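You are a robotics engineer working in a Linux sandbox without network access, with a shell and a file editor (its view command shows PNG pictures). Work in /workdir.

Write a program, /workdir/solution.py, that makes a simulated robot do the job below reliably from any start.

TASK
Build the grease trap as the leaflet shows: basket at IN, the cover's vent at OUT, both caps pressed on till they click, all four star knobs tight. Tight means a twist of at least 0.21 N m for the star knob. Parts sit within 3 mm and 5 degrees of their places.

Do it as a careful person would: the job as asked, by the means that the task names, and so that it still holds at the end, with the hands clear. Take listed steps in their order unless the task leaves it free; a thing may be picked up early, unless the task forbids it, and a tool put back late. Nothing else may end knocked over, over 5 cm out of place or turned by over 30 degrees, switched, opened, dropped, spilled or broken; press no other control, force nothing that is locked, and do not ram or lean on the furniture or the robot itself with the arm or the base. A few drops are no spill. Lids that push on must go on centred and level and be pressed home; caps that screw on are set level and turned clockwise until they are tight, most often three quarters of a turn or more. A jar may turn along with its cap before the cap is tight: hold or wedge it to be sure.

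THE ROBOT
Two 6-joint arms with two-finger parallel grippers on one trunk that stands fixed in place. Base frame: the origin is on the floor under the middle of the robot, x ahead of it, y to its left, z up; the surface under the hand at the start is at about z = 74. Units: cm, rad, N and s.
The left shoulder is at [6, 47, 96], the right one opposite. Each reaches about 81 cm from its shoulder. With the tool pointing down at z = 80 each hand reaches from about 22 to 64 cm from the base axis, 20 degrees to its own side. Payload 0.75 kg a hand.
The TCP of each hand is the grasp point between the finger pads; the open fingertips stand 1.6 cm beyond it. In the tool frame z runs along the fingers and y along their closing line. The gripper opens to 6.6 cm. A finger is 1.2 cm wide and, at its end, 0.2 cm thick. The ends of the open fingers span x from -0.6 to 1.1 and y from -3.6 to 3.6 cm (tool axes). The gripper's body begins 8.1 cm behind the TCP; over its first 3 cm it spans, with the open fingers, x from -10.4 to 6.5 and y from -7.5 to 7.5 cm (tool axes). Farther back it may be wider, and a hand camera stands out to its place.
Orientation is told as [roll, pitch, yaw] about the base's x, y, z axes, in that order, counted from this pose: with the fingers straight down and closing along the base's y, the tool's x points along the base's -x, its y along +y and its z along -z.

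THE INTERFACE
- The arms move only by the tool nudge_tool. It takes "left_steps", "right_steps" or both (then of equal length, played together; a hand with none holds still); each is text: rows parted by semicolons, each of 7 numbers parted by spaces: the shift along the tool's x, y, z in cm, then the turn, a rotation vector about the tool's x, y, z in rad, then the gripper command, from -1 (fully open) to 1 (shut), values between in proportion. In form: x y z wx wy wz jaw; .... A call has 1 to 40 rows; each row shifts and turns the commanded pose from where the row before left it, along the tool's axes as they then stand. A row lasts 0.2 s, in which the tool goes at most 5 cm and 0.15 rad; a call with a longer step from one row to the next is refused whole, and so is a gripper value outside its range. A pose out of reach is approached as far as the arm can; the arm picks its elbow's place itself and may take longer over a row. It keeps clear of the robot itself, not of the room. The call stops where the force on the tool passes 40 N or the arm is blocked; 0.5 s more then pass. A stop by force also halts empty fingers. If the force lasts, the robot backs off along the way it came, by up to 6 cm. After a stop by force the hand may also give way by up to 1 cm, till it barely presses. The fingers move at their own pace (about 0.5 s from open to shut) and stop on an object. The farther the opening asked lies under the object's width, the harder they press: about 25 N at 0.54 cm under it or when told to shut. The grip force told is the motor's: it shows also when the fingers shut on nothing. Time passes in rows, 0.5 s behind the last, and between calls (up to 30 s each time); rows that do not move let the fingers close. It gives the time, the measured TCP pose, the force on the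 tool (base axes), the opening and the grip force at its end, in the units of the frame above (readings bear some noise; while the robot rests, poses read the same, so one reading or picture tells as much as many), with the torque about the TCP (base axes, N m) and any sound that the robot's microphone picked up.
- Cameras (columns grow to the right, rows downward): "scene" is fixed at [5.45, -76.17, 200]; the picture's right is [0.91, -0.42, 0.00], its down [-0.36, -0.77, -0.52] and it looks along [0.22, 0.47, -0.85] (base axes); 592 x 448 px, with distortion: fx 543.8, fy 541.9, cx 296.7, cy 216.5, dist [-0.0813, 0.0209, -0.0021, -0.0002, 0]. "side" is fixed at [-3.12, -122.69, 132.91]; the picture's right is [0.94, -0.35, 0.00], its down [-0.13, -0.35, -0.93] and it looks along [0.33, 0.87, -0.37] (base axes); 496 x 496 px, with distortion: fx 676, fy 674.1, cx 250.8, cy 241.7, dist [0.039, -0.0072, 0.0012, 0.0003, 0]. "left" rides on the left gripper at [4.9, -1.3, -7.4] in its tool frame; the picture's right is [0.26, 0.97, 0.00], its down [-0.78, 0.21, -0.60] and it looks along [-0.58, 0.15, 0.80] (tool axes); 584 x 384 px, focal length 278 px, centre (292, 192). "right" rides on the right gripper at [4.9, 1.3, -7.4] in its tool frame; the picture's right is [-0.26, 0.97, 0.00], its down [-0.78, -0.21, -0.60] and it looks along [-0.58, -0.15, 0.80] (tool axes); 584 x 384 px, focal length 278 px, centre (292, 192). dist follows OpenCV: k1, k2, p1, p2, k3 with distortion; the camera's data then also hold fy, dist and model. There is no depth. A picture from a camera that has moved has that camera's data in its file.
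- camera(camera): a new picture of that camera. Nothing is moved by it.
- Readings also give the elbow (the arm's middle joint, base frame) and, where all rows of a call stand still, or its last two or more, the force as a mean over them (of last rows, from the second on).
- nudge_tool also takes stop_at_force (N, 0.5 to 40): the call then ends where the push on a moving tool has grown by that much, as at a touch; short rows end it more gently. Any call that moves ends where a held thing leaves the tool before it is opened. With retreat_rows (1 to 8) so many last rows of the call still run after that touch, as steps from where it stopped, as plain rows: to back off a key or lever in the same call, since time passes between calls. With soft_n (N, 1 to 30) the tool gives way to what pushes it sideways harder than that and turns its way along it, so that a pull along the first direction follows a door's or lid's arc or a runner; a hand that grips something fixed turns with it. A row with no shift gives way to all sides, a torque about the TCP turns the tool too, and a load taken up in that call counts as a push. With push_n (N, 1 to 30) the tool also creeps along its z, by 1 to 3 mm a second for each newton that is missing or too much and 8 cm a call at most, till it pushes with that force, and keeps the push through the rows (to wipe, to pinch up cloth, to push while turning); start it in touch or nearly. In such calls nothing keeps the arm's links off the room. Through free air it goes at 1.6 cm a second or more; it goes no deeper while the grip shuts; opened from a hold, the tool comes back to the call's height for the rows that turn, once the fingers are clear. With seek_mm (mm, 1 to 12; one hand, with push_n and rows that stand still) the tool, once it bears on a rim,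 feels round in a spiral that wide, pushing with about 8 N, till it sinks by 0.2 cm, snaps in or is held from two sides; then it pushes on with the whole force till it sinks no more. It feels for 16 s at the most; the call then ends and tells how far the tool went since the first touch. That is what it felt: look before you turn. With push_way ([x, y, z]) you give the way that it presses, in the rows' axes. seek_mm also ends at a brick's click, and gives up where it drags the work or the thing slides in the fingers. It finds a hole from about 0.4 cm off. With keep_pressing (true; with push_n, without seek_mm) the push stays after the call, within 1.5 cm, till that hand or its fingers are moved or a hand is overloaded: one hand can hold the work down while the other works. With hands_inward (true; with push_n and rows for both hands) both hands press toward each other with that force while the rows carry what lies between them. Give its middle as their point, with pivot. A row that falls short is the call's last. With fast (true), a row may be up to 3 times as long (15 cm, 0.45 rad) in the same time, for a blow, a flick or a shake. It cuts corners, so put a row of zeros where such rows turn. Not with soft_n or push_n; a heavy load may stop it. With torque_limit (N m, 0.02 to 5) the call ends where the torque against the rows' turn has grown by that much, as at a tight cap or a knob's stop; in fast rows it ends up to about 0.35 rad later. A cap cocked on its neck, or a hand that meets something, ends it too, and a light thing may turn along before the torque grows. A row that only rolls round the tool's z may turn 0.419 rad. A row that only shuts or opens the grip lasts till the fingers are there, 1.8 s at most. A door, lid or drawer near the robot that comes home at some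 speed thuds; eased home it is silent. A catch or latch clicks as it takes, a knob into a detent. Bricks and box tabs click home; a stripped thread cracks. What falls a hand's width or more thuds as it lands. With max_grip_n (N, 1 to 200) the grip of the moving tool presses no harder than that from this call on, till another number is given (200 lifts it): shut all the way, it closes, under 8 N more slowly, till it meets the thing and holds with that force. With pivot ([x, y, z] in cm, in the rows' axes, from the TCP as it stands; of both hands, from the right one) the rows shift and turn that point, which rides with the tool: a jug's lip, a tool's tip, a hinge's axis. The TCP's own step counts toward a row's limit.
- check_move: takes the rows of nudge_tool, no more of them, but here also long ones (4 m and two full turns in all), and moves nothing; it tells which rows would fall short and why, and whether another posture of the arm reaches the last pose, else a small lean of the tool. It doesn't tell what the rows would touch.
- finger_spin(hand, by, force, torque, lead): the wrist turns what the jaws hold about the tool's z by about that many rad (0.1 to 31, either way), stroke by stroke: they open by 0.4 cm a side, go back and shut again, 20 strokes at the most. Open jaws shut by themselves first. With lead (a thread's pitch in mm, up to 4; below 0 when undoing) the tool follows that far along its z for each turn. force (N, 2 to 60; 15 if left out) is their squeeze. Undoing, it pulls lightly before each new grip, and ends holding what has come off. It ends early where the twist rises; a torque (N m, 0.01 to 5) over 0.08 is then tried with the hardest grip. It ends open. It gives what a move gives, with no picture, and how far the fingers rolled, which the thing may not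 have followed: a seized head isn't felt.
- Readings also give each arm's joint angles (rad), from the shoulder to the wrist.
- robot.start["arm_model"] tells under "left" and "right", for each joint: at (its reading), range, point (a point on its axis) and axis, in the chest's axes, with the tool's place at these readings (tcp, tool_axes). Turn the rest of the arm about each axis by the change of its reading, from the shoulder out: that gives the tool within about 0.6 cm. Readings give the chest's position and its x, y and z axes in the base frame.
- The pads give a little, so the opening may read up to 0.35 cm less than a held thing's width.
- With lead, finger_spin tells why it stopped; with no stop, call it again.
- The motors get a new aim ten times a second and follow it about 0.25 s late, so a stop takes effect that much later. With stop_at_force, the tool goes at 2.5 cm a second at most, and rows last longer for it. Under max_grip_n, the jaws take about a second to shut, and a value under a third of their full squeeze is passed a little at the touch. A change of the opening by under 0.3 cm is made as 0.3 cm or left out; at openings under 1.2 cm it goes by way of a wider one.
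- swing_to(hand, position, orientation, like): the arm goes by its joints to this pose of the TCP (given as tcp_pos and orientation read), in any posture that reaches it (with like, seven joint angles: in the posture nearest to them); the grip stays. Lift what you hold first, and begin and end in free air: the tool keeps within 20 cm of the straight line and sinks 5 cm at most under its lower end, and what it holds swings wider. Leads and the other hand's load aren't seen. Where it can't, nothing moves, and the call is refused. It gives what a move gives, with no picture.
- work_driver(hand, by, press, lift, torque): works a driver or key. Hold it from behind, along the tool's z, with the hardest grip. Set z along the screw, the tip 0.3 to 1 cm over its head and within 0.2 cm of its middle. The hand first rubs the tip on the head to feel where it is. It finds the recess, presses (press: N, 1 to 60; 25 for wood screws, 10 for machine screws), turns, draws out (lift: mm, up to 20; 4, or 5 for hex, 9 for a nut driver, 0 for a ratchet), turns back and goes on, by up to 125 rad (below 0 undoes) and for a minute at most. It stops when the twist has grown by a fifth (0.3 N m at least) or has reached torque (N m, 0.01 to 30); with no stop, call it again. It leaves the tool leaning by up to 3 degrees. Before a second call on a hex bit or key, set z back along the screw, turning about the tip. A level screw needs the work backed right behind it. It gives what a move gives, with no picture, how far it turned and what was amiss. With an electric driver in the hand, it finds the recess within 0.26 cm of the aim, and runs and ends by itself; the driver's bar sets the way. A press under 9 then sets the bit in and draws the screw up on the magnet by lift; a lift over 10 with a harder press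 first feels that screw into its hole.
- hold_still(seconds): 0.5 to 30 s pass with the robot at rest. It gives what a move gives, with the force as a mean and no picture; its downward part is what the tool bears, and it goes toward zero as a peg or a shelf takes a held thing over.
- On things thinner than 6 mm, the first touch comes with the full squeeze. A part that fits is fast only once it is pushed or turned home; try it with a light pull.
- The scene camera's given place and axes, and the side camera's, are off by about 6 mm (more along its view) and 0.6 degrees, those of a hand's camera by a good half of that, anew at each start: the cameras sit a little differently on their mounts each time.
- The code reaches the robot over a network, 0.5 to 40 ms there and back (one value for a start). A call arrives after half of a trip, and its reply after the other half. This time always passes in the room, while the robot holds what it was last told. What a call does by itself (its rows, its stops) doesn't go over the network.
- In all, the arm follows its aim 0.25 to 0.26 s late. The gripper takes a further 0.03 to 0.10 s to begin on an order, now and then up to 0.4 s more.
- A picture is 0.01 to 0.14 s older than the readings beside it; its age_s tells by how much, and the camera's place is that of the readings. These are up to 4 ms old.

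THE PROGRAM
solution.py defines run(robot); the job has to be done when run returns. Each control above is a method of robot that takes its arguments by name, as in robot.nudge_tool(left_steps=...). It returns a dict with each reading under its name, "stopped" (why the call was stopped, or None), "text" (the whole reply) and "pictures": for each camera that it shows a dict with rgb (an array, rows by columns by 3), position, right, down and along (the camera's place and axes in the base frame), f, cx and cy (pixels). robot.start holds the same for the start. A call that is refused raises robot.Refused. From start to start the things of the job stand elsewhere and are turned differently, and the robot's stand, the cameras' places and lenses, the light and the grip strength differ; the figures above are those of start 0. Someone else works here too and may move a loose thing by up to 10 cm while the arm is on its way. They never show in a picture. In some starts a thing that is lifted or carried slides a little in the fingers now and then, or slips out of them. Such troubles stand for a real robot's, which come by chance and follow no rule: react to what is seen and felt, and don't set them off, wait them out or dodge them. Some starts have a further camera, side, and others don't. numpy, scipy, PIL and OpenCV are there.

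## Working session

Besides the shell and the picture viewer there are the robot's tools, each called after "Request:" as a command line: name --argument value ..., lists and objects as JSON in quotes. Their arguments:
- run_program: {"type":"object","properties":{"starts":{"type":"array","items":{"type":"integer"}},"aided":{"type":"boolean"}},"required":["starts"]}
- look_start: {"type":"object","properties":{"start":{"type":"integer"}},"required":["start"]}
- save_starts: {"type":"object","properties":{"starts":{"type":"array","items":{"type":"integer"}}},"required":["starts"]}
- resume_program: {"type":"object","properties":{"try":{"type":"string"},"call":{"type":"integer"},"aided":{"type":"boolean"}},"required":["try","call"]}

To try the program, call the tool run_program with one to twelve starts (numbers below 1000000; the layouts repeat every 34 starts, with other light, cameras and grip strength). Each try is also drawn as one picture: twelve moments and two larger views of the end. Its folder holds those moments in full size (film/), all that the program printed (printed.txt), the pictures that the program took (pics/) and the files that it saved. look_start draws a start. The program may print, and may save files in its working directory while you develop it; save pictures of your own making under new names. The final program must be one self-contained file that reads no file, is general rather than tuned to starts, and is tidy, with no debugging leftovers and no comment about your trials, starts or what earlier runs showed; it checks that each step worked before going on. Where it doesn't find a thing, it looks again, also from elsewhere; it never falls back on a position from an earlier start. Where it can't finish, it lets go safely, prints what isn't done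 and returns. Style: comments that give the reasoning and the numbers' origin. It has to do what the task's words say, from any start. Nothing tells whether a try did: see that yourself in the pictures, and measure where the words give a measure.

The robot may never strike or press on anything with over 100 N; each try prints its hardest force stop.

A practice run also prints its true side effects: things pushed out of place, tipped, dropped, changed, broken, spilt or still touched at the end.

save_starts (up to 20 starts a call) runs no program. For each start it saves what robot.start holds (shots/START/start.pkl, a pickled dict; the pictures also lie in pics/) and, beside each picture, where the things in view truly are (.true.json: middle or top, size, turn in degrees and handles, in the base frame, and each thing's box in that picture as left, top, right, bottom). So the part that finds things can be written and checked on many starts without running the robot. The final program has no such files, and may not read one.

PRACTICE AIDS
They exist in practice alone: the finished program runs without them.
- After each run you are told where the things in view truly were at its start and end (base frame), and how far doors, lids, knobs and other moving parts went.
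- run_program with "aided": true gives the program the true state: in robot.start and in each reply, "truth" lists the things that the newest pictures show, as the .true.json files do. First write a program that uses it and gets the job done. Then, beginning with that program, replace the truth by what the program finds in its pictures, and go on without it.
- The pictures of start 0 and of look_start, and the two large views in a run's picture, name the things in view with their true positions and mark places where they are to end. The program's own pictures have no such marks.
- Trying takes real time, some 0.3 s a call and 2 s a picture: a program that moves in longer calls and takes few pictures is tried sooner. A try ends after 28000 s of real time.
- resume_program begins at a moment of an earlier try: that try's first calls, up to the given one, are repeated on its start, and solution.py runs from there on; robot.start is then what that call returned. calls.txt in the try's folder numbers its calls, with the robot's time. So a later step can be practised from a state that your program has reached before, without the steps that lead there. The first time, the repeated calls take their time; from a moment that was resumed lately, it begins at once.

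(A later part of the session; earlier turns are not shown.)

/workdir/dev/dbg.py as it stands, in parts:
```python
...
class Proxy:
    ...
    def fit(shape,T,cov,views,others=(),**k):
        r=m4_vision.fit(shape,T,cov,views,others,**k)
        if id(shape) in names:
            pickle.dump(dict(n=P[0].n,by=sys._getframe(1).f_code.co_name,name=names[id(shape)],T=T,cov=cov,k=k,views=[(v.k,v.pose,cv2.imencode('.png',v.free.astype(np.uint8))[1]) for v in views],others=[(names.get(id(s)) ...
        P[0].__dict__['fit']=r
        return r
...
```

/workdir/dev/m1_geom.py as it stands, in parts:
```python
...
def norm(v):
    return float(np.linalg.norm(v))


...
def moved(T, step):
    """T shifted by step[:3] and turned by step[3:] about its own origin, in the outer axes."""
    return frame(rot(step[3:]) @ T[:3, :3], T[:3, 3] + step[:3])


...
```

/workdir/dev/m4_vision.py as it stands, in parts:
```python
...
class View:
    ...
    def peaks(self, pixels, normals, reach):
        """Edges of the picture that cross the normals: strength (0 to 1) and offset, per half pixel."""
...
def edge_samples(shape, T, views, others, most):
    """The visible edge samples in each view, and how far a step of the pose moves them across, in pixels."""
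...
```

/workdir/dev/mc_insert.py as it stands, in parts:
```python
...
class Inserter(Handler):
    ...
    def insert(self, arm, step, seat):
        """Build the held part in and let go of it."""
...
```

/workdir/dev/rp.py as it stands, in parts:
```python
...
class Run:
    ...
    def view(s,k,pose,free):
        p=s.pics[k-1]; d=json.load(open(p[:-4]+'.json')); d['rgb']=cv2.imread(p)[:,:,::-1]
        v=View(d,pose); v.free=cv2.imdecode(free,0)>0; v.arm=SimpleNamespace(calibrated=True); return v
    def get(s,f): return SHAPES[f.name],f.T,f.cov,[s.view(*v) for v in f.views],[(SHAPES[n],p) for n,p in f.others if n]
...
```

```bash
cd /workdir; cat dev/md_knob.py dev/me_main.py dev/drv.py dev/dbg.py dev/rp.py tmp/mk.py dev/offline.py dev/show.py
```

```text
from mc_insert import *
# ======================================================================================
# Star knobs: about five turns of 1 mm each, in strokes as long as the arm's reach allows.
# ======================================================================================
LOBE = np.pi / 3
PITCH = 0.1
TIGHT = 0.33                                    # N m: half as much again as is asked, for what the reading may be off


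def spanner(lean):
    """The tool in the knob's frame: across two flats, the fingertips level with the star's underside."""
    z = rot(Y * lean) @ -Z
    return frame(np.c_[np.cross(Y, z), Y, z], 0.7 * Z + 0.6 * abs(np.sin(lean)) * Z - 1.45 * z)


def twist(arm):
    """The torque against a clockwise turn of the hand, with the friction of its last joint."""
    return -np.dot(arm.reply[arm.name + "_torque"], arm.read[:3, 2])


class Screwer(Inserter):
    def stroke_range(self, knob, axis):
        """The arm, the lean of its hand, and the turns about the axis (from, down to) through which it can go."""
        angles, best = np.arange(0, 4 * np.pi, 5 * DEG), (-np.inf,)
        for arm, lean in product(self.arms, np.arange(-30, 31, 5) * DEG):
            tools = np.array([axis @ turn(angle * Z) @ spanner(lean) for angle in angles])
            free = (arm.margin(tools) > 0.04) & (arm.margin(tools @ shift(-3 * Z)) > -0.1)
            free[free] = self.gaps(placed(hand_balls(4.2), tools[free]), self.others(knob)).min(1, initial=3) > 0.1
            for first, last in np.flatnonzero(np.diff(np.r_[0, free, 0])).reshape(-1, 2):
                if (last - first) * 5 * DEG > 1.6 * LOBE:
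                    worth = min(np.log((last - first) * 5 * DEG / LOBE), 1.7) - 4 * abs(lean) + 0.01 * arm.margin(tools[first])
                    best = max(best, (worth, arm, lean, angles[last - 1], angles[first]), key=lambda way: way[0])
        if len(best) == 1:
            raise Setback("neither hand can turn the knob there")
        return best[1:]

    def screw(self, knob):
        """Turn a knob down till it is tight."""
        stud = knob.seat[:2, 3]

        def axis():
            return self.tank.pose @ shift(*stud, RIM + LID + 0.2)

        def tool(angle):
            return axis() @ turn(angle * Z) @ spanner(lean)

        def arc(a, b):
            return arm.joints(np.array([tool(angle) for angle in np.linspace(a, b, int(abs(b - a) / 0.1) + 2)[1:]]))

        def look():
            """Follow the tank, which wanders a little with each stroke, and see how the knob stands."""
            views = [self.picture(arm)]
            self.register(views)
            found = fit(knob.shape, knob.pose, spread(0.1, 0.2, 0.5, 8), views, self.others(knob))
            seen = found and inv(self.tank.pose) @ found.pose
            if not found or found.share < 0.3 or norm(seen[:2, 3] - stud) > 0.45:
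                raise Setback("the knob is not seen on its stud")
            knob.seat = flat(*stud, seen[2, 3], yaw_of(seen))
            self.set_tank(self.tank.pose)
            return first - (first - yaw_of(seen)) % LOBE

        arm, lean, first, last = self.stroke_range(knob, axis())
        self.make_way(arm, knob.middle)
        arm.jaw = 4.2
        angle = first - (first - yaw_of(knob.seat)) % LOBE
        self.go(arm, tool(angle) @ shift(-3 * Z))
        angle = look()
        arm.move(tool(angle) @ shift(-3 * Z), tool(angle), pace=1.2)
        frictions = []
        for _ in range(int(60 / (first - last - LOBE))):            # the thread is 40 rad long
            arm.settle(tool(angle))
            arm.grip(0.0)
            if not 2.5 < arm.opening < 3.2:
                raise Setback("the fingers missed the knob")
            if arm.follow(arc(angle, last), pace=3.2, bound=True, torque_limit=0.15):
                frictions.append(twist(arm))
                now = last
            else:
                now = angle - (angle + 0.3 - yaw_of(inv(axis()) @ arm.tool @ inv(spanner(lean)))) % (2 * np.pi) + 0.3
                # In free strokes the reading is all friction; what comes on top of that is the knob's.
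                aim, over = TIGHT * np.cos(lean) + (np.median(frictions) if len(frictions) > 2 else 0.13), 0
                while now > last + 0.02 and over < 2:
                    arm.follow(arc(now, now - 0.06), pace=1.0, bound=True)
                    now, over = now - 0.06, over + 1 if twist(arm) > aim - 0.03 else 0
                if over == 2:
                    arm.grip(4.2)
                    arm.move(arm.tool @ shift(-3 * Z), pace=1.5)
                    return
            knob.seat = flat(*stud, knob.seat[2, 3] - PITCH * (angle - now) / (2 * np.pi), now)
            self.set_tank(self.tank.pose)
            arm.grip(4.2)
            angle = first - (first - now) % LOBE
            arm.follow(arc(now, angle), pace=3.2)
            seen = look()
            angle += wrap(seen - angle, LOBE)
        raise Setback("the knob does not get tight")
from md_knob import *
# ======================================================================================
# The job.
# ======================================================================================
TRIES = 7


class Builder(Screwer):
    def __init__(self, robot):
        super().__init__(robot)
        self.done = 0                           # how many of the steps are done
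        self.part = self.source = None          # the part of the step in hand, and where it was taken from

    def work(self, step):
        """Go on with a step from wherever it stands."""
        self.part = thing = self.part or self.choose(step)
        for _ in range(5):
            arm = next((arm for arm in self.arms if arm.held), None)
            if thing.seat is not None:
                return self.screw(thing) if step.name == "star knob" else None
            if arm:
                margins = [arm.margin(np.array([T, shift(step.clear * Z) @ T]) @ way @ inv(arm.hold)).min()
                           for T in self.tank.pose @ step.seats for way in step.turns]
                self.insert(arm, step, step.seats[np.argmax(np.reshape(margins, (len(step.seats), -1)).min(1))])
                continue
            goal = self.station_for(thing, step)
            if goal is not None:
                self.drag(goal)
            self.locate(thing)
            arm, grasp, pose, final = self.plan(thing, step)
            self.take(arm, thing, grasp)
            self.source = thing.pose
            self.lift(arm)
            if final:
                self.insert(arm, step, min(step.seats, key=lambda seat: norm(self.tank.pose @ seat - pose)))
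            else:
                self.set_down(arm, pose)
        raise Setback(f"the {thing.name} keeps being set down")

    def recover(self, put_back):
        """After a setback: get the hands free of the things, and see where the tank now is."""
        for arm in self.arms:
            if arm.held is self.tank or arm.held and not arm.still_holds():
                thing = arm.held
                self.release(arm)
                thing.pose = level(thing.pose, STAND)
            elif arm.held:
                self.lift(arm)
                self.go(arm, shift(4 * Z) @ self.source @ inv(arm.hold))
                if put_back:
                    self.set_down(arm, self.source)
            elif self.room(arm, [arm.q])[0] < 1.0:
                self.release(arm)
        self.locate(self.tank)

    def build(self):
        for step in STEPS[self.done:]:
            for attempt in range(TRIES):
                try:
                    if attempt:
                        self.recover(put_back=attempt % 2 == 0)
                    self.work(step)
                    break
                except Setback as setback:
                    print(f"{step.name}: {setback}")
            else:
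                raise Setback(f"{TRIES} tries were in vain")
            self.done, self.part = self.done + 1, None

    def withdraw(self):
        for arm in self.arms:
            if arm.held:
                self.recover(put_back=True)
        for arm in self.arms:
            self.go(arm, PARKED)
"""Development driver: tracing and checkpoints."""
from me_main import *
import dbg
from dbg import *
cv2.setNumThreads(1)
def short(r): return ' | '.join(l for l in r['text'].split('\n') if not l.startswith(('right_','left_','chest','left joints','right joints','clock')))
def setup(overlays=True):
    B=Builder
    import m8_world,mb_handle,mc_insert,md_knob,me_main
    record([m8_world,mb_handle,mc_insert,md_knob,me_main])
    trace(B)
    f=lambda p:None if p is None else '(%.1f,%.1f,%.0f)'%(p[0],p[1],p[2]/DEG)
    wrap_method(B,'work',before=lambda w,s:(log('=== WORK',w.done,s.name),save(w,f'step{w.done}')))
    wrap_method(B,'screw',before=lambda w,k:(log('=== SCREW'),save(w,f'screw{w.done}')),after=lambda r,w,k:log(' screwed',fmt(k.seat),tru(k)))
    wrap_method(B,'insert',before=lambda w,a,s,seat:(log(' insert',a.name,'lean',round(np.arccos(min(1,-(w.tank.pose@seat@inv(a.hold))[2,2]))/DEG)),save(w,f'insert{w.done}')))
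    wrap_method(B,'station_for',after=lambda r,w,t,s:log(' station',f(place_of(w.tank.pose)),'->',f(r)))
    wrap_method(B,'stroke_range',after=lambda r,w,k,a:log(' strokes',r[0].name,'lean',round(r[1]/DEG),'range',round((r[2]-r[3])/DEG)))
    wrap_method(B,'set_down',before=lambda w,a,p:log(' set_down',fmt(p)))
    wrap_method(B,'recover',before=lambda w,put_back:log(' RECOVER',put_back))
    wrap_method(B,'watch',after=lambda r,w,*a:r or log(' NO WATCH'))
    wrap_method(B,'enter',after=lambda r,w,a,s,t,h:log('  enter',r,'height %.2f'%h(),'mouth',s.mouth,a.force))
    wrap_method(B,'is_inside',after=lambda r,w,*a:r or log('  NOT INSIDE'))
    wrap_method(B,'release',before=lambda w,a:a.held and log('  release',fmt(inv(w.tank.pose)@a.tool@a.hold),a.force,a.opening))
    wrap_method(B,'add',after=lambda r,w,n,p:log(' found',n,fmt(p),tru(w.things[-1])))
    wrap_method(Arm,'push',after=lambda r,a,force,**k:log('  push',force,k,r,short(a.reply)))
    c=B.confirm
    def confirm(w,t,s,seat,views):
        try: c(w,t,s,seat,views)
        finally:
            r=P[0].fit; log('  confirm',t.seat is not None,r and f'{r.share:.2f} n{r.count} '+fmt(inv(w.tank.pose)@r.pose),tru(t),'| tank',fmt(w.tank.pose),tru(w.tank))
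    B.confirm=confirm
    tw=md_knob.twist
    def twist(a): r=tw(a); log('   twist %.2f'%r,a.opening,'q6 %.2f'%a.q[5]); return r
    md_knob.twist=twist
def main(robot,run=None,call=0,until=99,overlays=True,hook=None):
    robot=start(robot,call); setup(overlays)
    try:
        if run:
            w=load(glob.glob(f'/workdir/runs/{run}*/ck_{call}.pkl')[0])
        else:
            w=Builder(robot); w.look_round(); log('offsets',w.left.offsets/DEG,w.right.offsets/DEG); w.rate_stations()
        if hook: hook(w)
        del STEPS[until:]
        w.build()
        if until>=14: w.withdraw(); log('DONE')
        else: save(w,'end')
    except Exception: log(traceback.format_exc())
"""Development helpers: call counting, checkpoints, logs."""
import sys,os,pickle,time,traceback,glob
import m3_parts,m7_find,m4_vision
from m1_geom import *
np.set_printoptions(precision=2,suppress=True,linewidth=200)
T0=time.process_time()
class Proxy:
    def __init__(s,robot,n=0): s.__dict__.update(r=robot,n=n,truth={},clock=0,last=None,shots=0)
    def __getattr__(s,k):
        v=getattr(s.r,k)
        if k in('Refused','start'): return v
        def f(**kw):
            s.n+=1; r=v(**kw); s.clock=r.get('clock',s.clock); s.last=r
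            if r.get('stopped'): log('   STOP',k,r['stopped'])
            if r.get('sound') or r.get('sounds'): log('   SOUND',r.get('sound') or r.get('sounds'))
            th=r.get('truth'); s.shots+=k=='camera'
            if th and k=='camera':
                s.truth=th['things'] if isinstance(th,dict) else th
            return r
        return f
P=[None]
def log(*a): print(f'{P[0].n if P[0] else 0}',*a,flush=True)
def ids():
    d={id(v):('k',k) for k,v in m7_find.KINDS.items()}; d.update({id(v):('s',k) for k,v in m3_parts.SHAPES.items()}); return d
def save(obj,tag):
    D=ids()
    class Pk(pickle.Pickler):
        def persistent_id(s,o): return ('r',0) if o is P[0] else D.get(id(o))
    Pk(open(f'ck_{P[0].n}.pkl','wb')).dump(obj); log('CK',tag,f'{P[0].clock:.0f}s cpu{time.process_time()-T0:.0f}')
def load(path):
    class Up(pickle.Unpickler):
        def persistent_load(s,p): return P[0] if p[0]=='r' else (m7_find.KINDS if p[0]=='k' else m3_parts.SHAPES)[p[1]]
    w=Up(open(path,'rb')).load()
    for t in w.things: t.__dict__.setdefault('misses',[])
    if w.scene: w.scene.k=0
    return w
def fmt(T): return f'({T[0,3]:.2f} {T[1,3]:.2f} {T[2,3]:.2f} y{yaw_of(T)/DEG:.1f} t{tilt_of(T)/DEG:.1f})'
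def stp(v): return '('+' '.join(f'{x:.2f}' for x in v[:3])+' | '+' '.join(f'{x/DEG:.1f}' for x in v[3:])+')'
NM={'tank':'grease trap tank','basket':'strainer basket','cover':'grease trap cover','board':'lid board','rack':'trap parts board'}
def tru(thing):
    c=[t for t in P[0].truth if t['name']==NM.get(thing.name,thing.name)]
    if not c: return 'truth?'
    t=min(c,key=lambda t:norm(thing.middle-t['centre']))
    return f"E{np.round(thing.middle-t['centre'],2)} Y{t['yaw']:.0f} T{t['tilt']}"
VIEWS=[]
def keep(view,things,tag):
    """Save an overlay picture."""
    from show import overlay
    os.makedirs('ov',exist_ok=True)
    cv2.imwrite(f'ov/{P[0].n:04d}_{len(VIEWS):03d}_{tag}.jpg',overlay(view,things,2,tag=f'{P[0].n} {tag}'),[1,88]); VIEWS.append(0)
def wrap_method(cls,name,before=None,after=None):
    f=getattr(cls,name)
    def g(self,*a,**k):
        if before: before(self,*a,**k)
        r=f(self,*a,**k)
        if after: after(r,self,*a,**k)
        return r
    setattr(cls,name,g)
def start(robot,n=0):
    sys.stdout=open('out.txt','w',buffering=1); P[0]=Proxy(robot,n); return P[0]
FITS=[]
def record(mods):
    """Keep every fit's inputs, for replay offline."""
    import m4_vision
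    V=m4_vision.View; init=V.__init__; names={id(v):k for k,v in m3_parts.SHAPES.items()}
    def vi(s,*a,**k): init(s,*a,**k); s.k=P[0].shots
    V.__init__=vi
    out=open('fits.pkl','wb')
    def fit(shape,T,cov,views,others=(),**k):
        r=m4_vision.fit(shape,T,cov,views,others,**k)
        if id(shape) in names:
            pickle.dump(dict(n=P[0].n,by=sys._getframe(1).f_code.co_name,name=names[id(shape)],T=T,cov=cov,k=k,views=[(v.k,v.pose,cv2.imencode('.png',v.free.astype(np.uint8))[1]) for v in views],others=[(names.get(id(s)),p) for s,p in others],res=r and (r.pose,r.share,r.count),truth=P[0].truth),out); out.flush()
        P[0].__dict__['fit']=r
        return r
    for m in mods: m.fit=fit
def trace(cls):
    """Log the main methods."""
    wrap_method(cls,'recognise',after=lambda r,w,t,views,hint:log(' rec',t.name,r,fmt(t.pose),tru(t)))
    wrap_method(cls,'take',before=lambda w,a,t,g:log(' take',a.name,t.name,g),after=lambda r,w,a,t,g:log('  took',a.opening,'lean',round(np.arccos(min(1,-a.tool[2,2]))/DEG),tru(t)))
    wrap_method(cls,'fit_held',after=lambda r,w,a,views:log('  held',f'{r.share:.2f} n{r.count}',fmt(inv(w.tank.pose)@a.held.pose),'hold',a.hold[:3,3],tru(a.held),'| tank',tru(w.tank)))
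"""Replay of recorded fits."""
import glob,json,pickle,os,time
from me_main import *
from show import overlay,sheet
from dbg import fmt,stp,NM
np.set_printoptions(precision=2,suppress=True,linewidth=200)
class Run:
    def __init__(s,run):
        s.d=glob.glob(f'/workdir/runs/{run}*')[0]; s.fits=[]; f=open(s.d+'/fits.pkl','rb')
        try:
            while 1: s.fits.append(SimpleNamespace(**pickle.load(f)))
        except EOFError: pass
        s.pics=sorted((p for p in glob.glob(s.d+'/pics/*.png') if not os.path.basename(p).startswith('000_')),key=lambda p:int(os.path.basename(p).split('_')[0]))
    def view(s,k,pose,free):
        p=s.pics[k-1]; d=json.load(open(p[:-4]+'.json')); d['rgb']=cv2.imread(p)[:,:,::-1]
        v=View(d,pose); v.free=cv2.imdecode(free,0)>0; v.arm=SimpleNamespace(calibrated=True); return v
    def get(s,f): return SHAPES[f.name],f.T,f.cov,[s.view(*v) for v in f.views],[(SHAPES[n],p) for n,p in f.others if n]
def true_pose(f):
    t=[t for t in f.truth if t['name']==NM.get(f.name,f.name)]; m=apply(f.res[0] if f.res else f.T,SHAPES[f.name].middle)
    return min(t,key=lambda t:norm(m-t['centre'])) if t else None
if __name__=='__main__':
    # rp.py run scale cols call[.index][:crop]...   (no call: list)
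    import sys; R=Run(sys.argv[1]); ims=[]
    for a in sys.argv[4:]:
        a,*crop=a.split(':'); n,*k=a.split('.'); F=[f for f in R.fits if f.n==int(n)]
        for j,f in enumerate(F): print(n,j,f.by,f.name,len(f.views),f.res and (fmt(f.res[0]),round(f.res[1],2),f.res[2]))
        f=F[int(k[0]) if k else -1]; sh,T,cov,views,others=R.get(f)
        for v in views:
            im=overlay(v,[(sh,f.res[0] if f.res else T)],float(sys.argv[2]),crop and list(map(int,crop[0].split(','))),tag=a,others=others); ims.append(im)
    if os.path.exists('/workdir/tmp/a.png'): os.remove('/workdir/tmp/a.png')
    sheet(ims,int(sys.argv[3]))
import sys
# usage: mk.py "args of main"
open('/workdir/solution.py','w').write(f'''import os
os.environ['OMP_NUM_THREADS']=os.environ['OPENBLAS_NUM_THREADS']='1'
import sys; sys.path.insert(0,'/workdir/dev')
from drv import *
def run(robot):
    main(robot,{sys.argv[1] if len(sys.argv)>1 else ''})
''')
import pickle,time
from ma_station import *
np.set_printoptions(precision=2,suppress=True,linewidth=200)
TR=pickle.load(open('/workdir/tmp/T.pkl','rb'))
NM={'grease trap tank':'tank','strainer basket':'basket','grease trap cover':'cover','lid board':'board','trap parts board':'rack'}
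class Fake:
    def __init__(s,start): s.start=pickle.load(open(f'/workdir/shots/{start}/start.pkl','rb'))
def world(s,cls=Stations,sign=0):
    w=cls(Fake(s)); w.floor=TABLE
    for t in TR[s]:
        n=NM.get(t['name'],t['name'])
        if n not in KINDS: continue
        k=KINDS[n]; R=np.eye(3)
        if t['tilt']>20:
            c=sorted(k.rests,key=lambda r:round(abs(tilt_of(r)/DEG-t['tilt'])))
            if abs(tilt_of(c[0])/DEG-t['tilt'])<9: R=c[sign if n=='outlet tee' else 0][:3,:3]
        R=rot(Z*(t['yaw']*DEG-yaw_of(R)))@R
        w.things.append(Thing(n,frame(R,t['centre']-R@k.shape.middle)))
    w.tank=w.named('tank')[0]
    if not w.named('rack'): w.things.append(Thing('rack',w.named('inlet pipe')[0].pose@inv(RACK_STAND)))
    if not w.named('board'):
        r=w.named('rack')[0].pose; dx=10 if s in (1,4,6,7,8,11,12,19,27,30,31) else 5*round((r[0,3]-45)/5)
        w.things.append(Thing('board',flat(45+dx,5*round((r[1,3]+64)/5),TABLE,-np.pi/2)))
    w.outline_table()
    w.tank.pose=level(w.tank.pose,STAND)
    return w
from m4_vision import *
import pickle
np.set_printoptions(precision=2,suppress=True,linewidth=160)
def load(run):
    import glob
    return pickle.load(open(glob.glob(f'/workdir/runs/{run}*/log.pkl')[0],'rb'))
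def overlay(v,things,sc=2,crop=None,gamma=0.7,tag='',col=None,others=()):
    im=(255*(v.rgb[:,:,::-1]/255)**gamma).astype(np.uint8).copy()
    e=cv2.morphologyEx(v.free.astype(np.uint8),cv2.MORPH_GRADIENT,np.ones((2,2)))>0
    im[e]=(255,0,255)
    im=cv2.resize(im,None,fx=sc,fy=sc,interpolation=cv2.INTER_CUBIC)
    cols=[(0,0,255),(0,255,0),(255,0,255),(0,255,255),(255,255,0),(0,128,255)]
    for k,(sh,T) in enumerate(things):
        _,P,t=v.visible_edges(sh,T,[o for j,o in enumerate(things) if j!=k]+list(others))
        a=(v.project(P-t*0.08*sh.pitch)+.5)*sc-.5; b=(v.project(P+t*0.08*sh.pitch)+.5)*sc-.5
        for p,q in zip(a,b): cv2.line(im,tuple((p*16).astype(int)),tuple((q*16).astype(int)),col or cols[k%6],1,cv2.LINE_AA,4)
    if crop: im=im[int(crop[1]*sc):int(crop[3]*sc),int(crop[0]*sc):int(crop[2]*sc)].copy()
    cv2.putText(im,str(tag),(3,14),0,0.5,(0,255,255),1)
    return im
def sheet(ims,c,name='/workdir/tmp/a.png'):
    H=max(i.shape[0] for i in ims); W=max(i.shape[1] for i in ims)
    o=np.zeros((H*((len(ims)+c-1)//c),W*c,3),np.uint8)
    for k,i in enumerate(ims): o[k//c*H:k//c*H+i.shape[0],k%c*W:k%c*W+i.shape[1]]=i
    cv2.imwrite(name,o)
```

Request:
resume_program --try "024_start29" --call 378 --aided true

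```text
start 29: the program ran to its end; ended at 1050 s after 166 calls; force stops 0; side effects: gt rod cap is still touched; picture: runs/025_start29/film.png
truly, at the start (base frame, cm): grease trap tank middle [43.8, -2.3, 81.2], turned 100.0 degrees; strainer basket middle [57.4, -48.1, 80.6], turned -120.0 degrees; weir plate middle [57.5, -23.4, 80.9], turned -90.0 degrees; scum plate middle [57.5, -30.6, 80.9], turned -90.0 degrees; weir plate middle [57.5, -27.0, 80.9], turned -90.0 degrees; scum plate middle [57.5, -34.2, 80.9], turned -90.0 degrees; inlet pipe middle [41.0, -25.9, 79.2], turned -90.0 degrees; outlet tee middle [33.3, -55.6, 76.3], turned -15.0 degrees; grease trap cover middle [55.5, 30.0, 76.8], turned -90.0 degrees; rodding cap middle [34.7, 21.5, 75.9], turned -4.0 degrees; star knob middle [45.3, 48.9, 74.8], turned -92.0 degrees; star knob middle [36.8, 49.1, 74.8], turned 45.0 degrees; star knob middle [42.5, 34.4, 75.6], turned 180.0 degrees; star knob middle [33.3, 32.8, 75.2], turned -116.0 degrees; vent cap middle [39.5, 19.0, 75.6], turned -180.0 degrees; lid board middle [50.0, 30.0, 74.4], turned -90.0 degrees
truly, at the end (base frame, cm): grease trap tank middle [39.4, -5.6, 81.2], turned 99.0 degrees; strainer basket middle [40.8, -14.0, 80.3], turned -81.0 degrees; weir plate middle [40.2, -9.5, 80.5], turned -81.0 degrees; scum plate middle [38.8, -0.8, 80.5], turned -81.0 degrees; weir plate middle [39.3, -3.7, 80.5], turned -81.0 degrees; scum plate middle [39.7, -6.6, 80.5], turned -81.0 degrees; inlet pipe middle [41.4, -18.2, 83.6], turned -81.0 degrees; outlet tee middle [37.6, 6.0, 82.8], turned 98.0 degrees; grease trap cover middle [55.5, 30.0, 76.8], turned -90.0 degrees; rodding cap middle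 [37.8, 3.9, 87.0], turned -39.0 degrees; star knob middle [45.3, 48.9, 74.8], turned -92.0 degrees; star knob middle [36.8, 49.1, 74.8], turned 45.0 degrees; star knob middle [42.5, 34.4, 75.6], turned -180.0 degrees; star knob middle [33.3, 32.8, 75.2], turned -117.0 degrees; vent cap middle [39.5, 19.0, 75.6], turned -180.0 degrees; lid board middle [50.0, 30.0, 74.4], turned -90.0 degrees
```

View /workdir/start0/pics/000_scene.png

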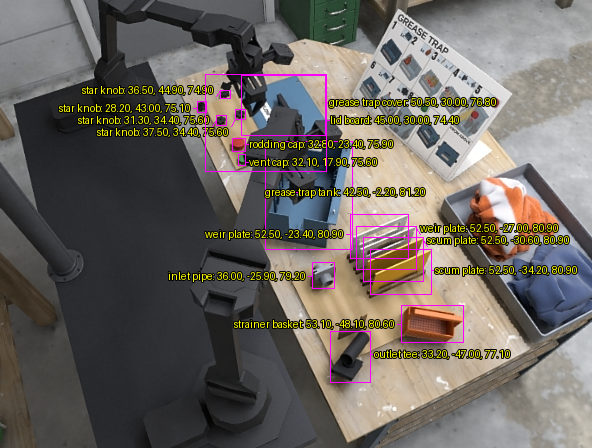

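```bash
cd /workdir; cut -c1-220 runs/025_start29/out.txt | head -80; ls runs/025_start29/pics | head -5; ls runs/025_start29/pics | wc -l
```

```text
378 === WORK 7 rodding cap
378 CK step7 0s cpu0
378  station (39.6,-5.5,99) -> None
383  rec rodding cap True (34.90 21.51 74.60 y-0.0 t0.1) E[ 0.19  0.01 -0.15] Y-4 T0
383  take left rodding cap 77
388   took 3.52 lean 0 E[ 0.18  0.06 -0.14] Y-4 T0
389  insert left lean 0
389 CK insert7 746s cpu6
390   held 0.67 n37 (27.44 0.20 2.25 y-98.7 t1.7) hold [-0.07  0.04  2.42] E[ 0.23  0.   -0.19] Y-4 T1 | tank E[ 0.13  0.   -0.03] Y99 T0
rodding cap: the tank is no longer where it was
392  RECOVER False
398  rec tank False (39.55 -5.51 74.07 y98.8 t0.2) E[ 0.13  0.   -0.03] Y99 T0
rodding cap: the tank is nowhere to be seen
410  RECOVER True
412  set_down (34.89 21.56 74.61 y-0.0 t0.1)
414   held 0.77 n37 (27.51 0.39 3.61 y-99.0 t0.2) hold [-0.08  0.04  2.43] E[ 0.24  0.03 -0.13] Y-4 T1 | tank E[ 0.13  0.   -0.03] Y99 T0
415   release (27.44 0.59 0.67 y-98.6 t0.1) [0.3 0.  7.6] 3.52
422  rec tank True (39.42 -5.52 74.21 y98.7 t0.2) E[ 0.02 -0.    0.11] Y99 T0
422 === WORK 7 rodding cap
422 CK step7 806s cpu12
422  station (39.4,-5.5,99) -> None
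427  rec rodding cap True (34.75 21.50 74.70 y15.0 t0.1) E[ 0.15 -0.   -0.05] Y-4 T0
427  take left rodding cap 77
431   took 3.52 lean 0 E[ 0.15  0.08 -0.07] Y-4 T0
432  insert left lean 0
432 CK insert7 835s cpu18
433   held 0.73 n38 (27.39 0.41 2.18 y-83.9 t1.1) hold [-0.14  0.04  2.42] E[ 0.17  0.01 -0.16] Y-3 T1 | tank E[ 0.02 -0.    0.11] Y99 T0
rodding cap: the tank is no longer where it was
438  RECOVER False
444  rec tank False (39.25 -5.65 74.13 y98.0 t0.4) E[-0.13 -0.11  0.03] Y99 T0
rodding cap: the tank is nowhere to be seen
456  RECOVER True
458  set_down (34.75 21.58 74.68 y15.0 t0.3)
460   held 0.73 n38 (27.61 0.62 3.61 y-83.4 t0.7) hold [-0.14  0.04  2.45] E[ 0.21  0.02 -0.16] Y-3 T1 | tank E[-0.13 -0.11  0.03] Y99 T0
461   release (27.50 0.77 0.67 y-82.4 t0.3) [-1.6  0.5  7.5] 3.52
468  rec tank True (39.44 -5.46 74.15 y98.7 t0.2) E[0.03 0.06 0.05] Y99 T0
468 === WORK 7 rodding cap
468 CK step7 903s cpu24
468  station (39.4,-5.5,99) -> None
473  rec rodding cap True (34.65 21.45 74.67 y15.0 t0.0) E[ 0.15 -0.05 -0.08] Y-2 T0
473  take left rodding cap 77
480   took 3.52 lean 0 E[ 0.11  0.02 -0.09] Y-2 T0
481  insert left lean 0
481 CK insert7 935s cpu30
482   held 0.61 n37 (27.34 0.53 2.27 y-83.8 t2.0) hold [-0.2   0.03  2.27] E[ 0.25  0.01 -0.21] Y-2 T2 | tank E[0.03 0.06 0.05] Y99 T0
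rodding cap: the tank is no longer where it was
484  RECOVER False
490  rec tank False (39.44 -5.46 74.15 y98.7 t0.2) E[0.03 0.06 0.05] Y99 T0
rodding cap: the tank is nowhere to be seen
502  RECOVER True
504  set_down (34.61 21.52 74.66 y15.0 t0.3)
506   held 0.76 n36 (27.38 0.64 3.65 y-84.0 t0.5) hold [-0.2   0.04  2.29] E[ 0.26  0.02 -0.13] Y-2 T1 | tank E[0.03 0.06 0.05] Y99 T0
507   release (27.30 0.78 0.58 y-83.7 t0.2) [-2.7  1.5 10. ] 3.52
514  rec tank True (39.43 -5.50 74.17 y98.7 t0.2) E[0.02 0.03 0.07] Y99 T0
514 === WORK 7 rodding cap
514 CK step7 995s cpu35
514  station (39.4,-5.5,99) -> None
519  rec rodding cap True (34.55 21.38 74.69 y15.0 t0.0) E[ 0.25 -0.02 -0.06] Y-2 T0
519  take left rodding cap 77
526   took 3.52 lean 1 E[ 0.21  0.07 -0.08] Y-2 T0
527  insert left lean 1
527 CK insert7 1028s cpu41
528   held 0.72 n35 (27.48 0.60 2.15 y-83.9 t2.0) hold [0.05 0.04 2.36] E[ 0.26 -0.   -0.14] Y-2 T2 | tank E[0.02 0.03 0.07] Y99 T0
533   held 0.47 n75 (9.44 0.20 13.86 y-120.8 t1.8) hold [ 0.11 -0.06  2.4 ] E[ 0.11  0.06 -0.11] Y-39 T1 | tank E[0.02 0.03 0.06] Y99 T0
536   held 0.51 n75 (9.82 0.06 11.22 y-119.6 t0.5) hold [ 0.07 -0.07  2.46] E[ 0.09  0.11 -0.18] Y-38 T1 | tank E[-0.01  0.09 -0.  ] Y99 T0
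540    STOP nudge_tool stopped in row 10 (left hand): it sank and bears again, or is held from two sides; the commanded pose is now the measured one
540   push 30 {'seek_mm': 4} False the left tool went since the first touch: [0.17, -0.15, -0.08] | heard: snap | stopped in row 10 (left hand): it sank and bears again, or is held from two sides; the commanded pose is n
540   enter False height -0.26 mouth 0.7 [-0.7  0.3  0.7]
rodding cap: the tank is no longer where it was
544 Traceback (most recent call last):
  File "/workdir/dev/drv.py", line 44, in main
    w.build()
    ~~~~~~~^^
  File "/workdir/dev/me_main.py", line 67, in build
    raise Setback(f"{TRIES} tries were in vain")
m1_geom.Setback: 7 tries were in vain

419_right.json
419_right.png
422_left.json
422_left.png
424_left.json
124
```

```bash
cd /workdir; export OMP_NUM_THREADS=1 OPENBLAS_NUM_THREADS=1; ls runs/025_start29/pics | grep png | tr '\n' ' '; python - <<'E'
import sys; sys.path.insert(0,'dev')
from rp import *
R=Run('025')
for f in R.fits: print(f.n,f.by,f.name,[v[0] for v in f.views],f.res and (round(f.res[1],2),f.res[2])) if f.name=='tank' else 0
E
```

```text
419_right.png 422_left.png 424_left.png 426_left.png 431_left.png 434_right.png 438_right.png 440_right.png 442_right.png 444_right.png 446_right.png 448_right.png 450_right.png 452_right.png 456_left.png 463_right.png 465_right.png 468_left.png 470_left.png 472_left.png 477_left.png 479_right.png 481_left.png 482_right.png 486_right.png 488_right.png 490_right.png 492_right.png 494_right.png 496_right.png 499_right.png 501_right.png 505_left.png 511_right.png 513_right.png 516_left.png 518_left.png 521_left.png 528_left.png 530_right.png 534_right.png 536_right.png 538_right.png 540_right.png 542_right.png 544_right.png 546_right.png 548_right.png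 553_left.png 559_right.png 561_right.png 564_left.png 566_left.png 568_left.png 576_left.png 578_right.png 580_left.png 581_right.png 583_left.png 584_right.png 591_left.png 592_right.png 392 register tank [5] (np.float64(0.35), 428)
398 recognise tank [6, 7] (np.float64(0.4), 1204)
422 recognise tank [15, 16] (np.float64(0.41), 1251)
422 <genexpr> tank [15, 16] (np.float64(0.35), 1400)
422 <genexpr> tank [15, 16] (np.float64(0.36), 1400)
435 register tank [21] (np.float64(0.38), 409)
438 register tank [22, 23] (np.float64(0.35), 589)
444 recognise tank [24, 25] (np.float64(0.4), 1178)
468 recognise tank [33, 34] (np.float64(0.42), 1236)
468 <genexpr> tank [33, 34] (np.float64(0.35), 1400)
468 <genexpr> tank [33, 34] (np.float64(0.36), 1400)
484 register tank [39] (np.float64(0.36), 422)
490 recognise tank [40, 41] (np.float64(0.41), 1208)
514 recognise tank [49, 50] (np.float64(0.42), 1241)
514 <genexpr> tank [49, 50] (np.float64(0.36), 1400)
514 <genexpr> tank [49, 50] (np.float64(0.35), 1400)
530 register tank [55] (np.float64(0.39), 409)
533 register tank [56, 57] (np.float64(0.36), 564)
533 register tank [56] (np.float64(0.56), 193)
533 register tank [57] (np.float64(0.37), 368)
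536 register tank [58, 59] (np.float64(0.37), 492)
536 register tank [58] (np.float64(0.5), 102)
536 register tank [59] (np.float64(0.34), 388)
544 register tank [60, 61] (np.float64(0.32), 472)
```

```bash
cd /workdir; export OMP_NUM_THREADS=1 OPENBLAS_NUM_THREADS=1; head -3 runs/025_start29/calls.txt | cut -c1-200; tail -2 runs/025_start29/calls.txt | cut -c1-200;  python - <<'E'
import re
s=open('dev/rp.py').read()
s=s.replace("    def view(s,k,pose,free):","        m=max(v[0] for f in s.fits for v in f.views); s.pics=s.pics[len(s.pics)-m:] if 0<len(s.pics)-m<3 and s.fits[0].n>30 and int(os.path.basename(s.pics[0]).split('_')[0])>30 else s.pics\n    def view(s,k,pose,free):")
open('dev/rp.py','w').write(s)
E
python dev/rp.py 025 1.5 2 392.0 398.0 544.0
```

```text
1 4.4 s nudge_tool
2 8.3 s nudge_tool
3 8.3 s camera
543 1050.3 s camera
544 1050.4 s camera
392 0 register tank 1 ('(39.35 -5.55 74.15 y98.3 t0.3)', np.float64(0.35), 428)
398 0 recognise tank 2 ('(39.45 -5.46 74.16 y98.6 t0.1)', np.float64(0.4), 1204)
544 0 register tank 2 ('(39.45 -5.57 74.09 y98.6 t0.3)', np.float64(0.32), 472)
```

View /workdir/tmp/a.png

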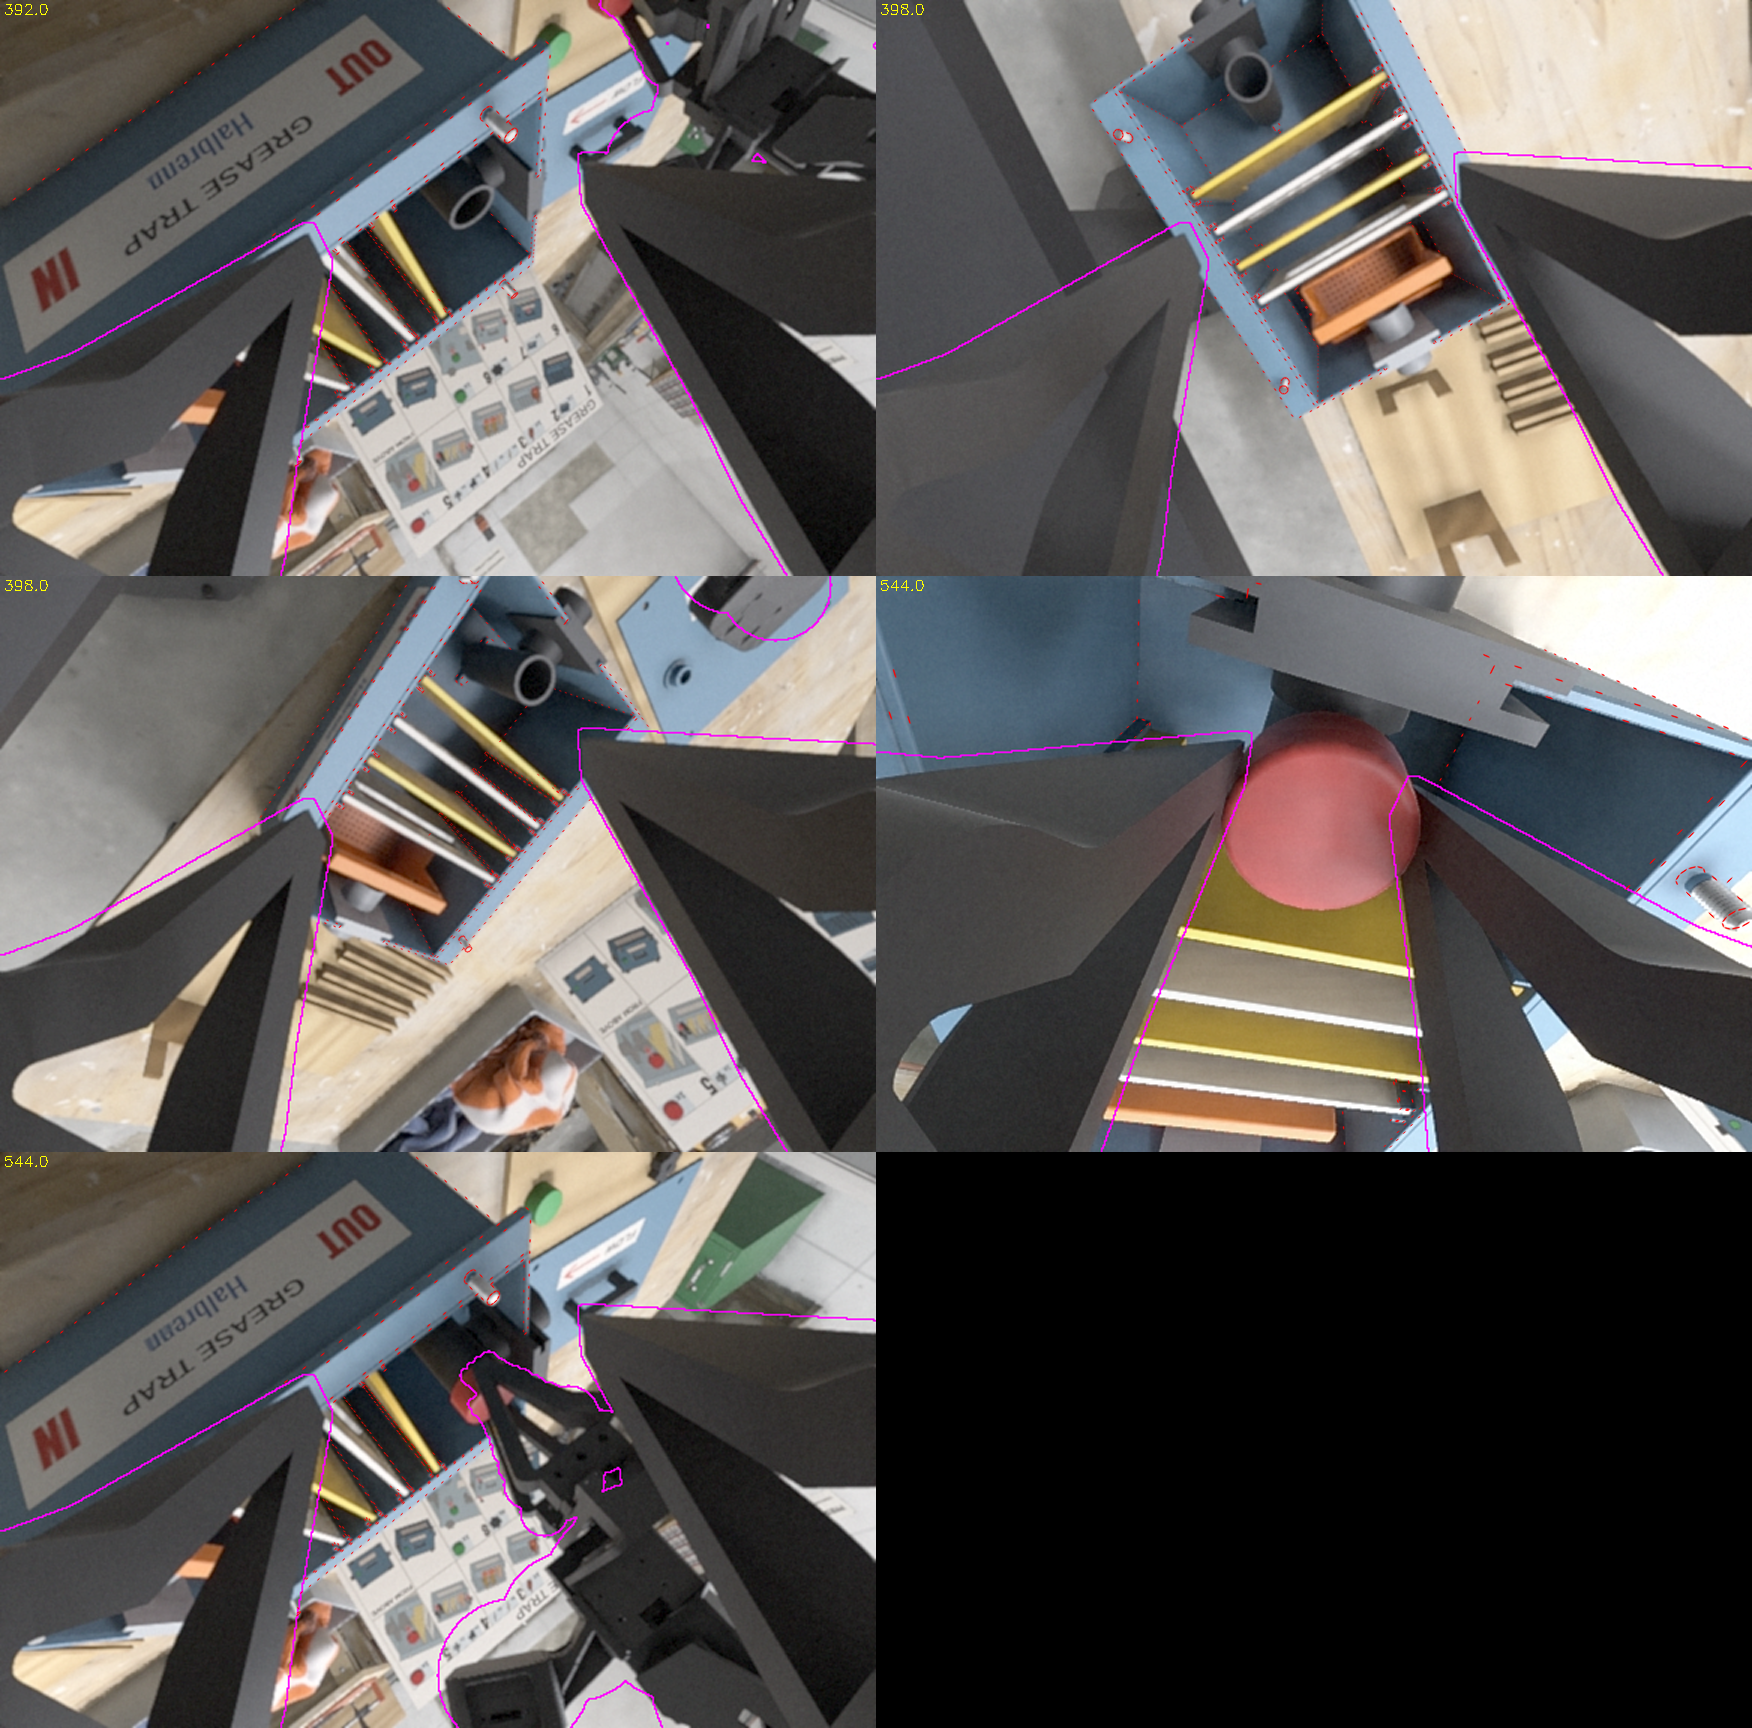

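```bash
cd /workdir; export OMP_NUM_THREADS=1 OPENBLAS_NUM_THREADS=1; cat > tmp/t23.py <<'E'
import sys; sys.path.insert(0,'dev')
from rp import *
R=Run(sys.argv[1]); rng=np.random.default_rng(1)
def meas(shape,T,views,others):
    S=edge_samples(shape,T,views,others,700)
    st,off=(np.vstack(a) for a in zip(*(v.peaks(p,n,8) for v,p,n,_ in S)))
    sh=lambda o:np.minimum((st*np.exp(-0.5*((off-o)/0.7)**2)).sum(1),1).mean()
    return sh(0),np.mean([sh(o) for o in(-7,-5,-3,3,5,7)])
for f in R.fits:
    if f.name=='tank' and f.by in('register','recognise') and f.res and f.cov[0,0]>0.1:
        sh,T,cov,views,others=R.get(f)
        a=meas(sh,f.res[0],views,others); W=[]
        for k in range(6):
            d=rng.uniform(2,8); an=rng.uniform(0,6.3); M=moved(T,np.r_[d*np.cos(an),d*np.sin(an),0,0,0,rng.normal()*0.1])@inv(T)
            o=[(s,M@p) if norm(p[:2,3]-T[:2,3])<14 else (s,p) for s,p in others]
            r=fit(sh,M@T,cov,views,o)
            if r: W.append(meas(sh,r.pose,views,o))
        W=np.array(W)
        print(f.n,len(views),'right %.2f/%.2f'%a,'wrong',' '.join('%.2f/%.2f'%tuple(w) for w in W))
E
python tmp/t23.py 025
```

```text
392 1 right 0.36/0.12 wrong 0.09/0.08 0.21/0.09 0.10/0.07 0.28/0.11 0.30/0.13 0.17/0.11
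398 2 right 0.40/0.13 wrong 0.26/0.09 0.13/0.10 0.15/0.08 0.10/0.07 0.21/0.13 0.10/0.07
422 2 right 0.41/0.12 wrong 0.10/0.09 0.13/0.07 0.27/0.09 0.24/0.08 0.10/0.07 0.29/0.09
435 1 right 0.38/0.12 wrong 0.18/0.13 0.13/0.08 0.26/0.13 0.26/0.11 0.14/0.10 0.22/0.12
438 2 right 0.35/0.14 wrong 0.15/0.05 0.10/0.06 0.07/0.04 0.10/0.08 0.22/0.11 0.18/0.09
444 2 right 0.40/0.13 wrong 0.14/0.08 0.12/0.09 0.10/0.07 0.08/0.07 0.23/0.08 0.12/0.08
468 2 right 0.42/0.12 wrong 0.28/0.10 0.27/0.09 0.29/0.11 0.09/0.06 0.10/0.08 0.12/0.08
484 1 right 0.37/0.12 wrong 0.26/0.11 0.17/0.11 0.30/0.10 0.13/0.08 0.13/0.08 0.24/0.11
490 2 right 0.40/0.13 wrong 0.24/0.10 0.13/0.07 0.23/0.10 0.26/0.10 0.24/0.09 0.12/0.09
514 2 right 0.42/0.12 wrong 0.11/0.08 0.14/0.06 0.22/0.09 0.15/0.08 0.07/0.06 0.25/0.09
530 1 right 0.39/0.12 wrong 0.18/0.10 0.11/0.08 0.10/0.06 0.18/0.10 0.14/0.10 0.13/0.09
533 2 right 0.36/0.14 wrong 0.07/0.06 0.14/0.09 0.19/0.09 0.12/0.08 0.23/0.08 0.11/0.08
536 2 right 0.37/0.13 wrong 0.08/0.06 0.09/0.07 0.28/0.10 0.19/0.11 0.13/0.09 0.09/0.05
544 2 right 0.32/0.13 wrong 0.18/0.09 0.20/0.12 0.18/0.10 0.16/0.10 0.10/0.05 0.20/0.11
```

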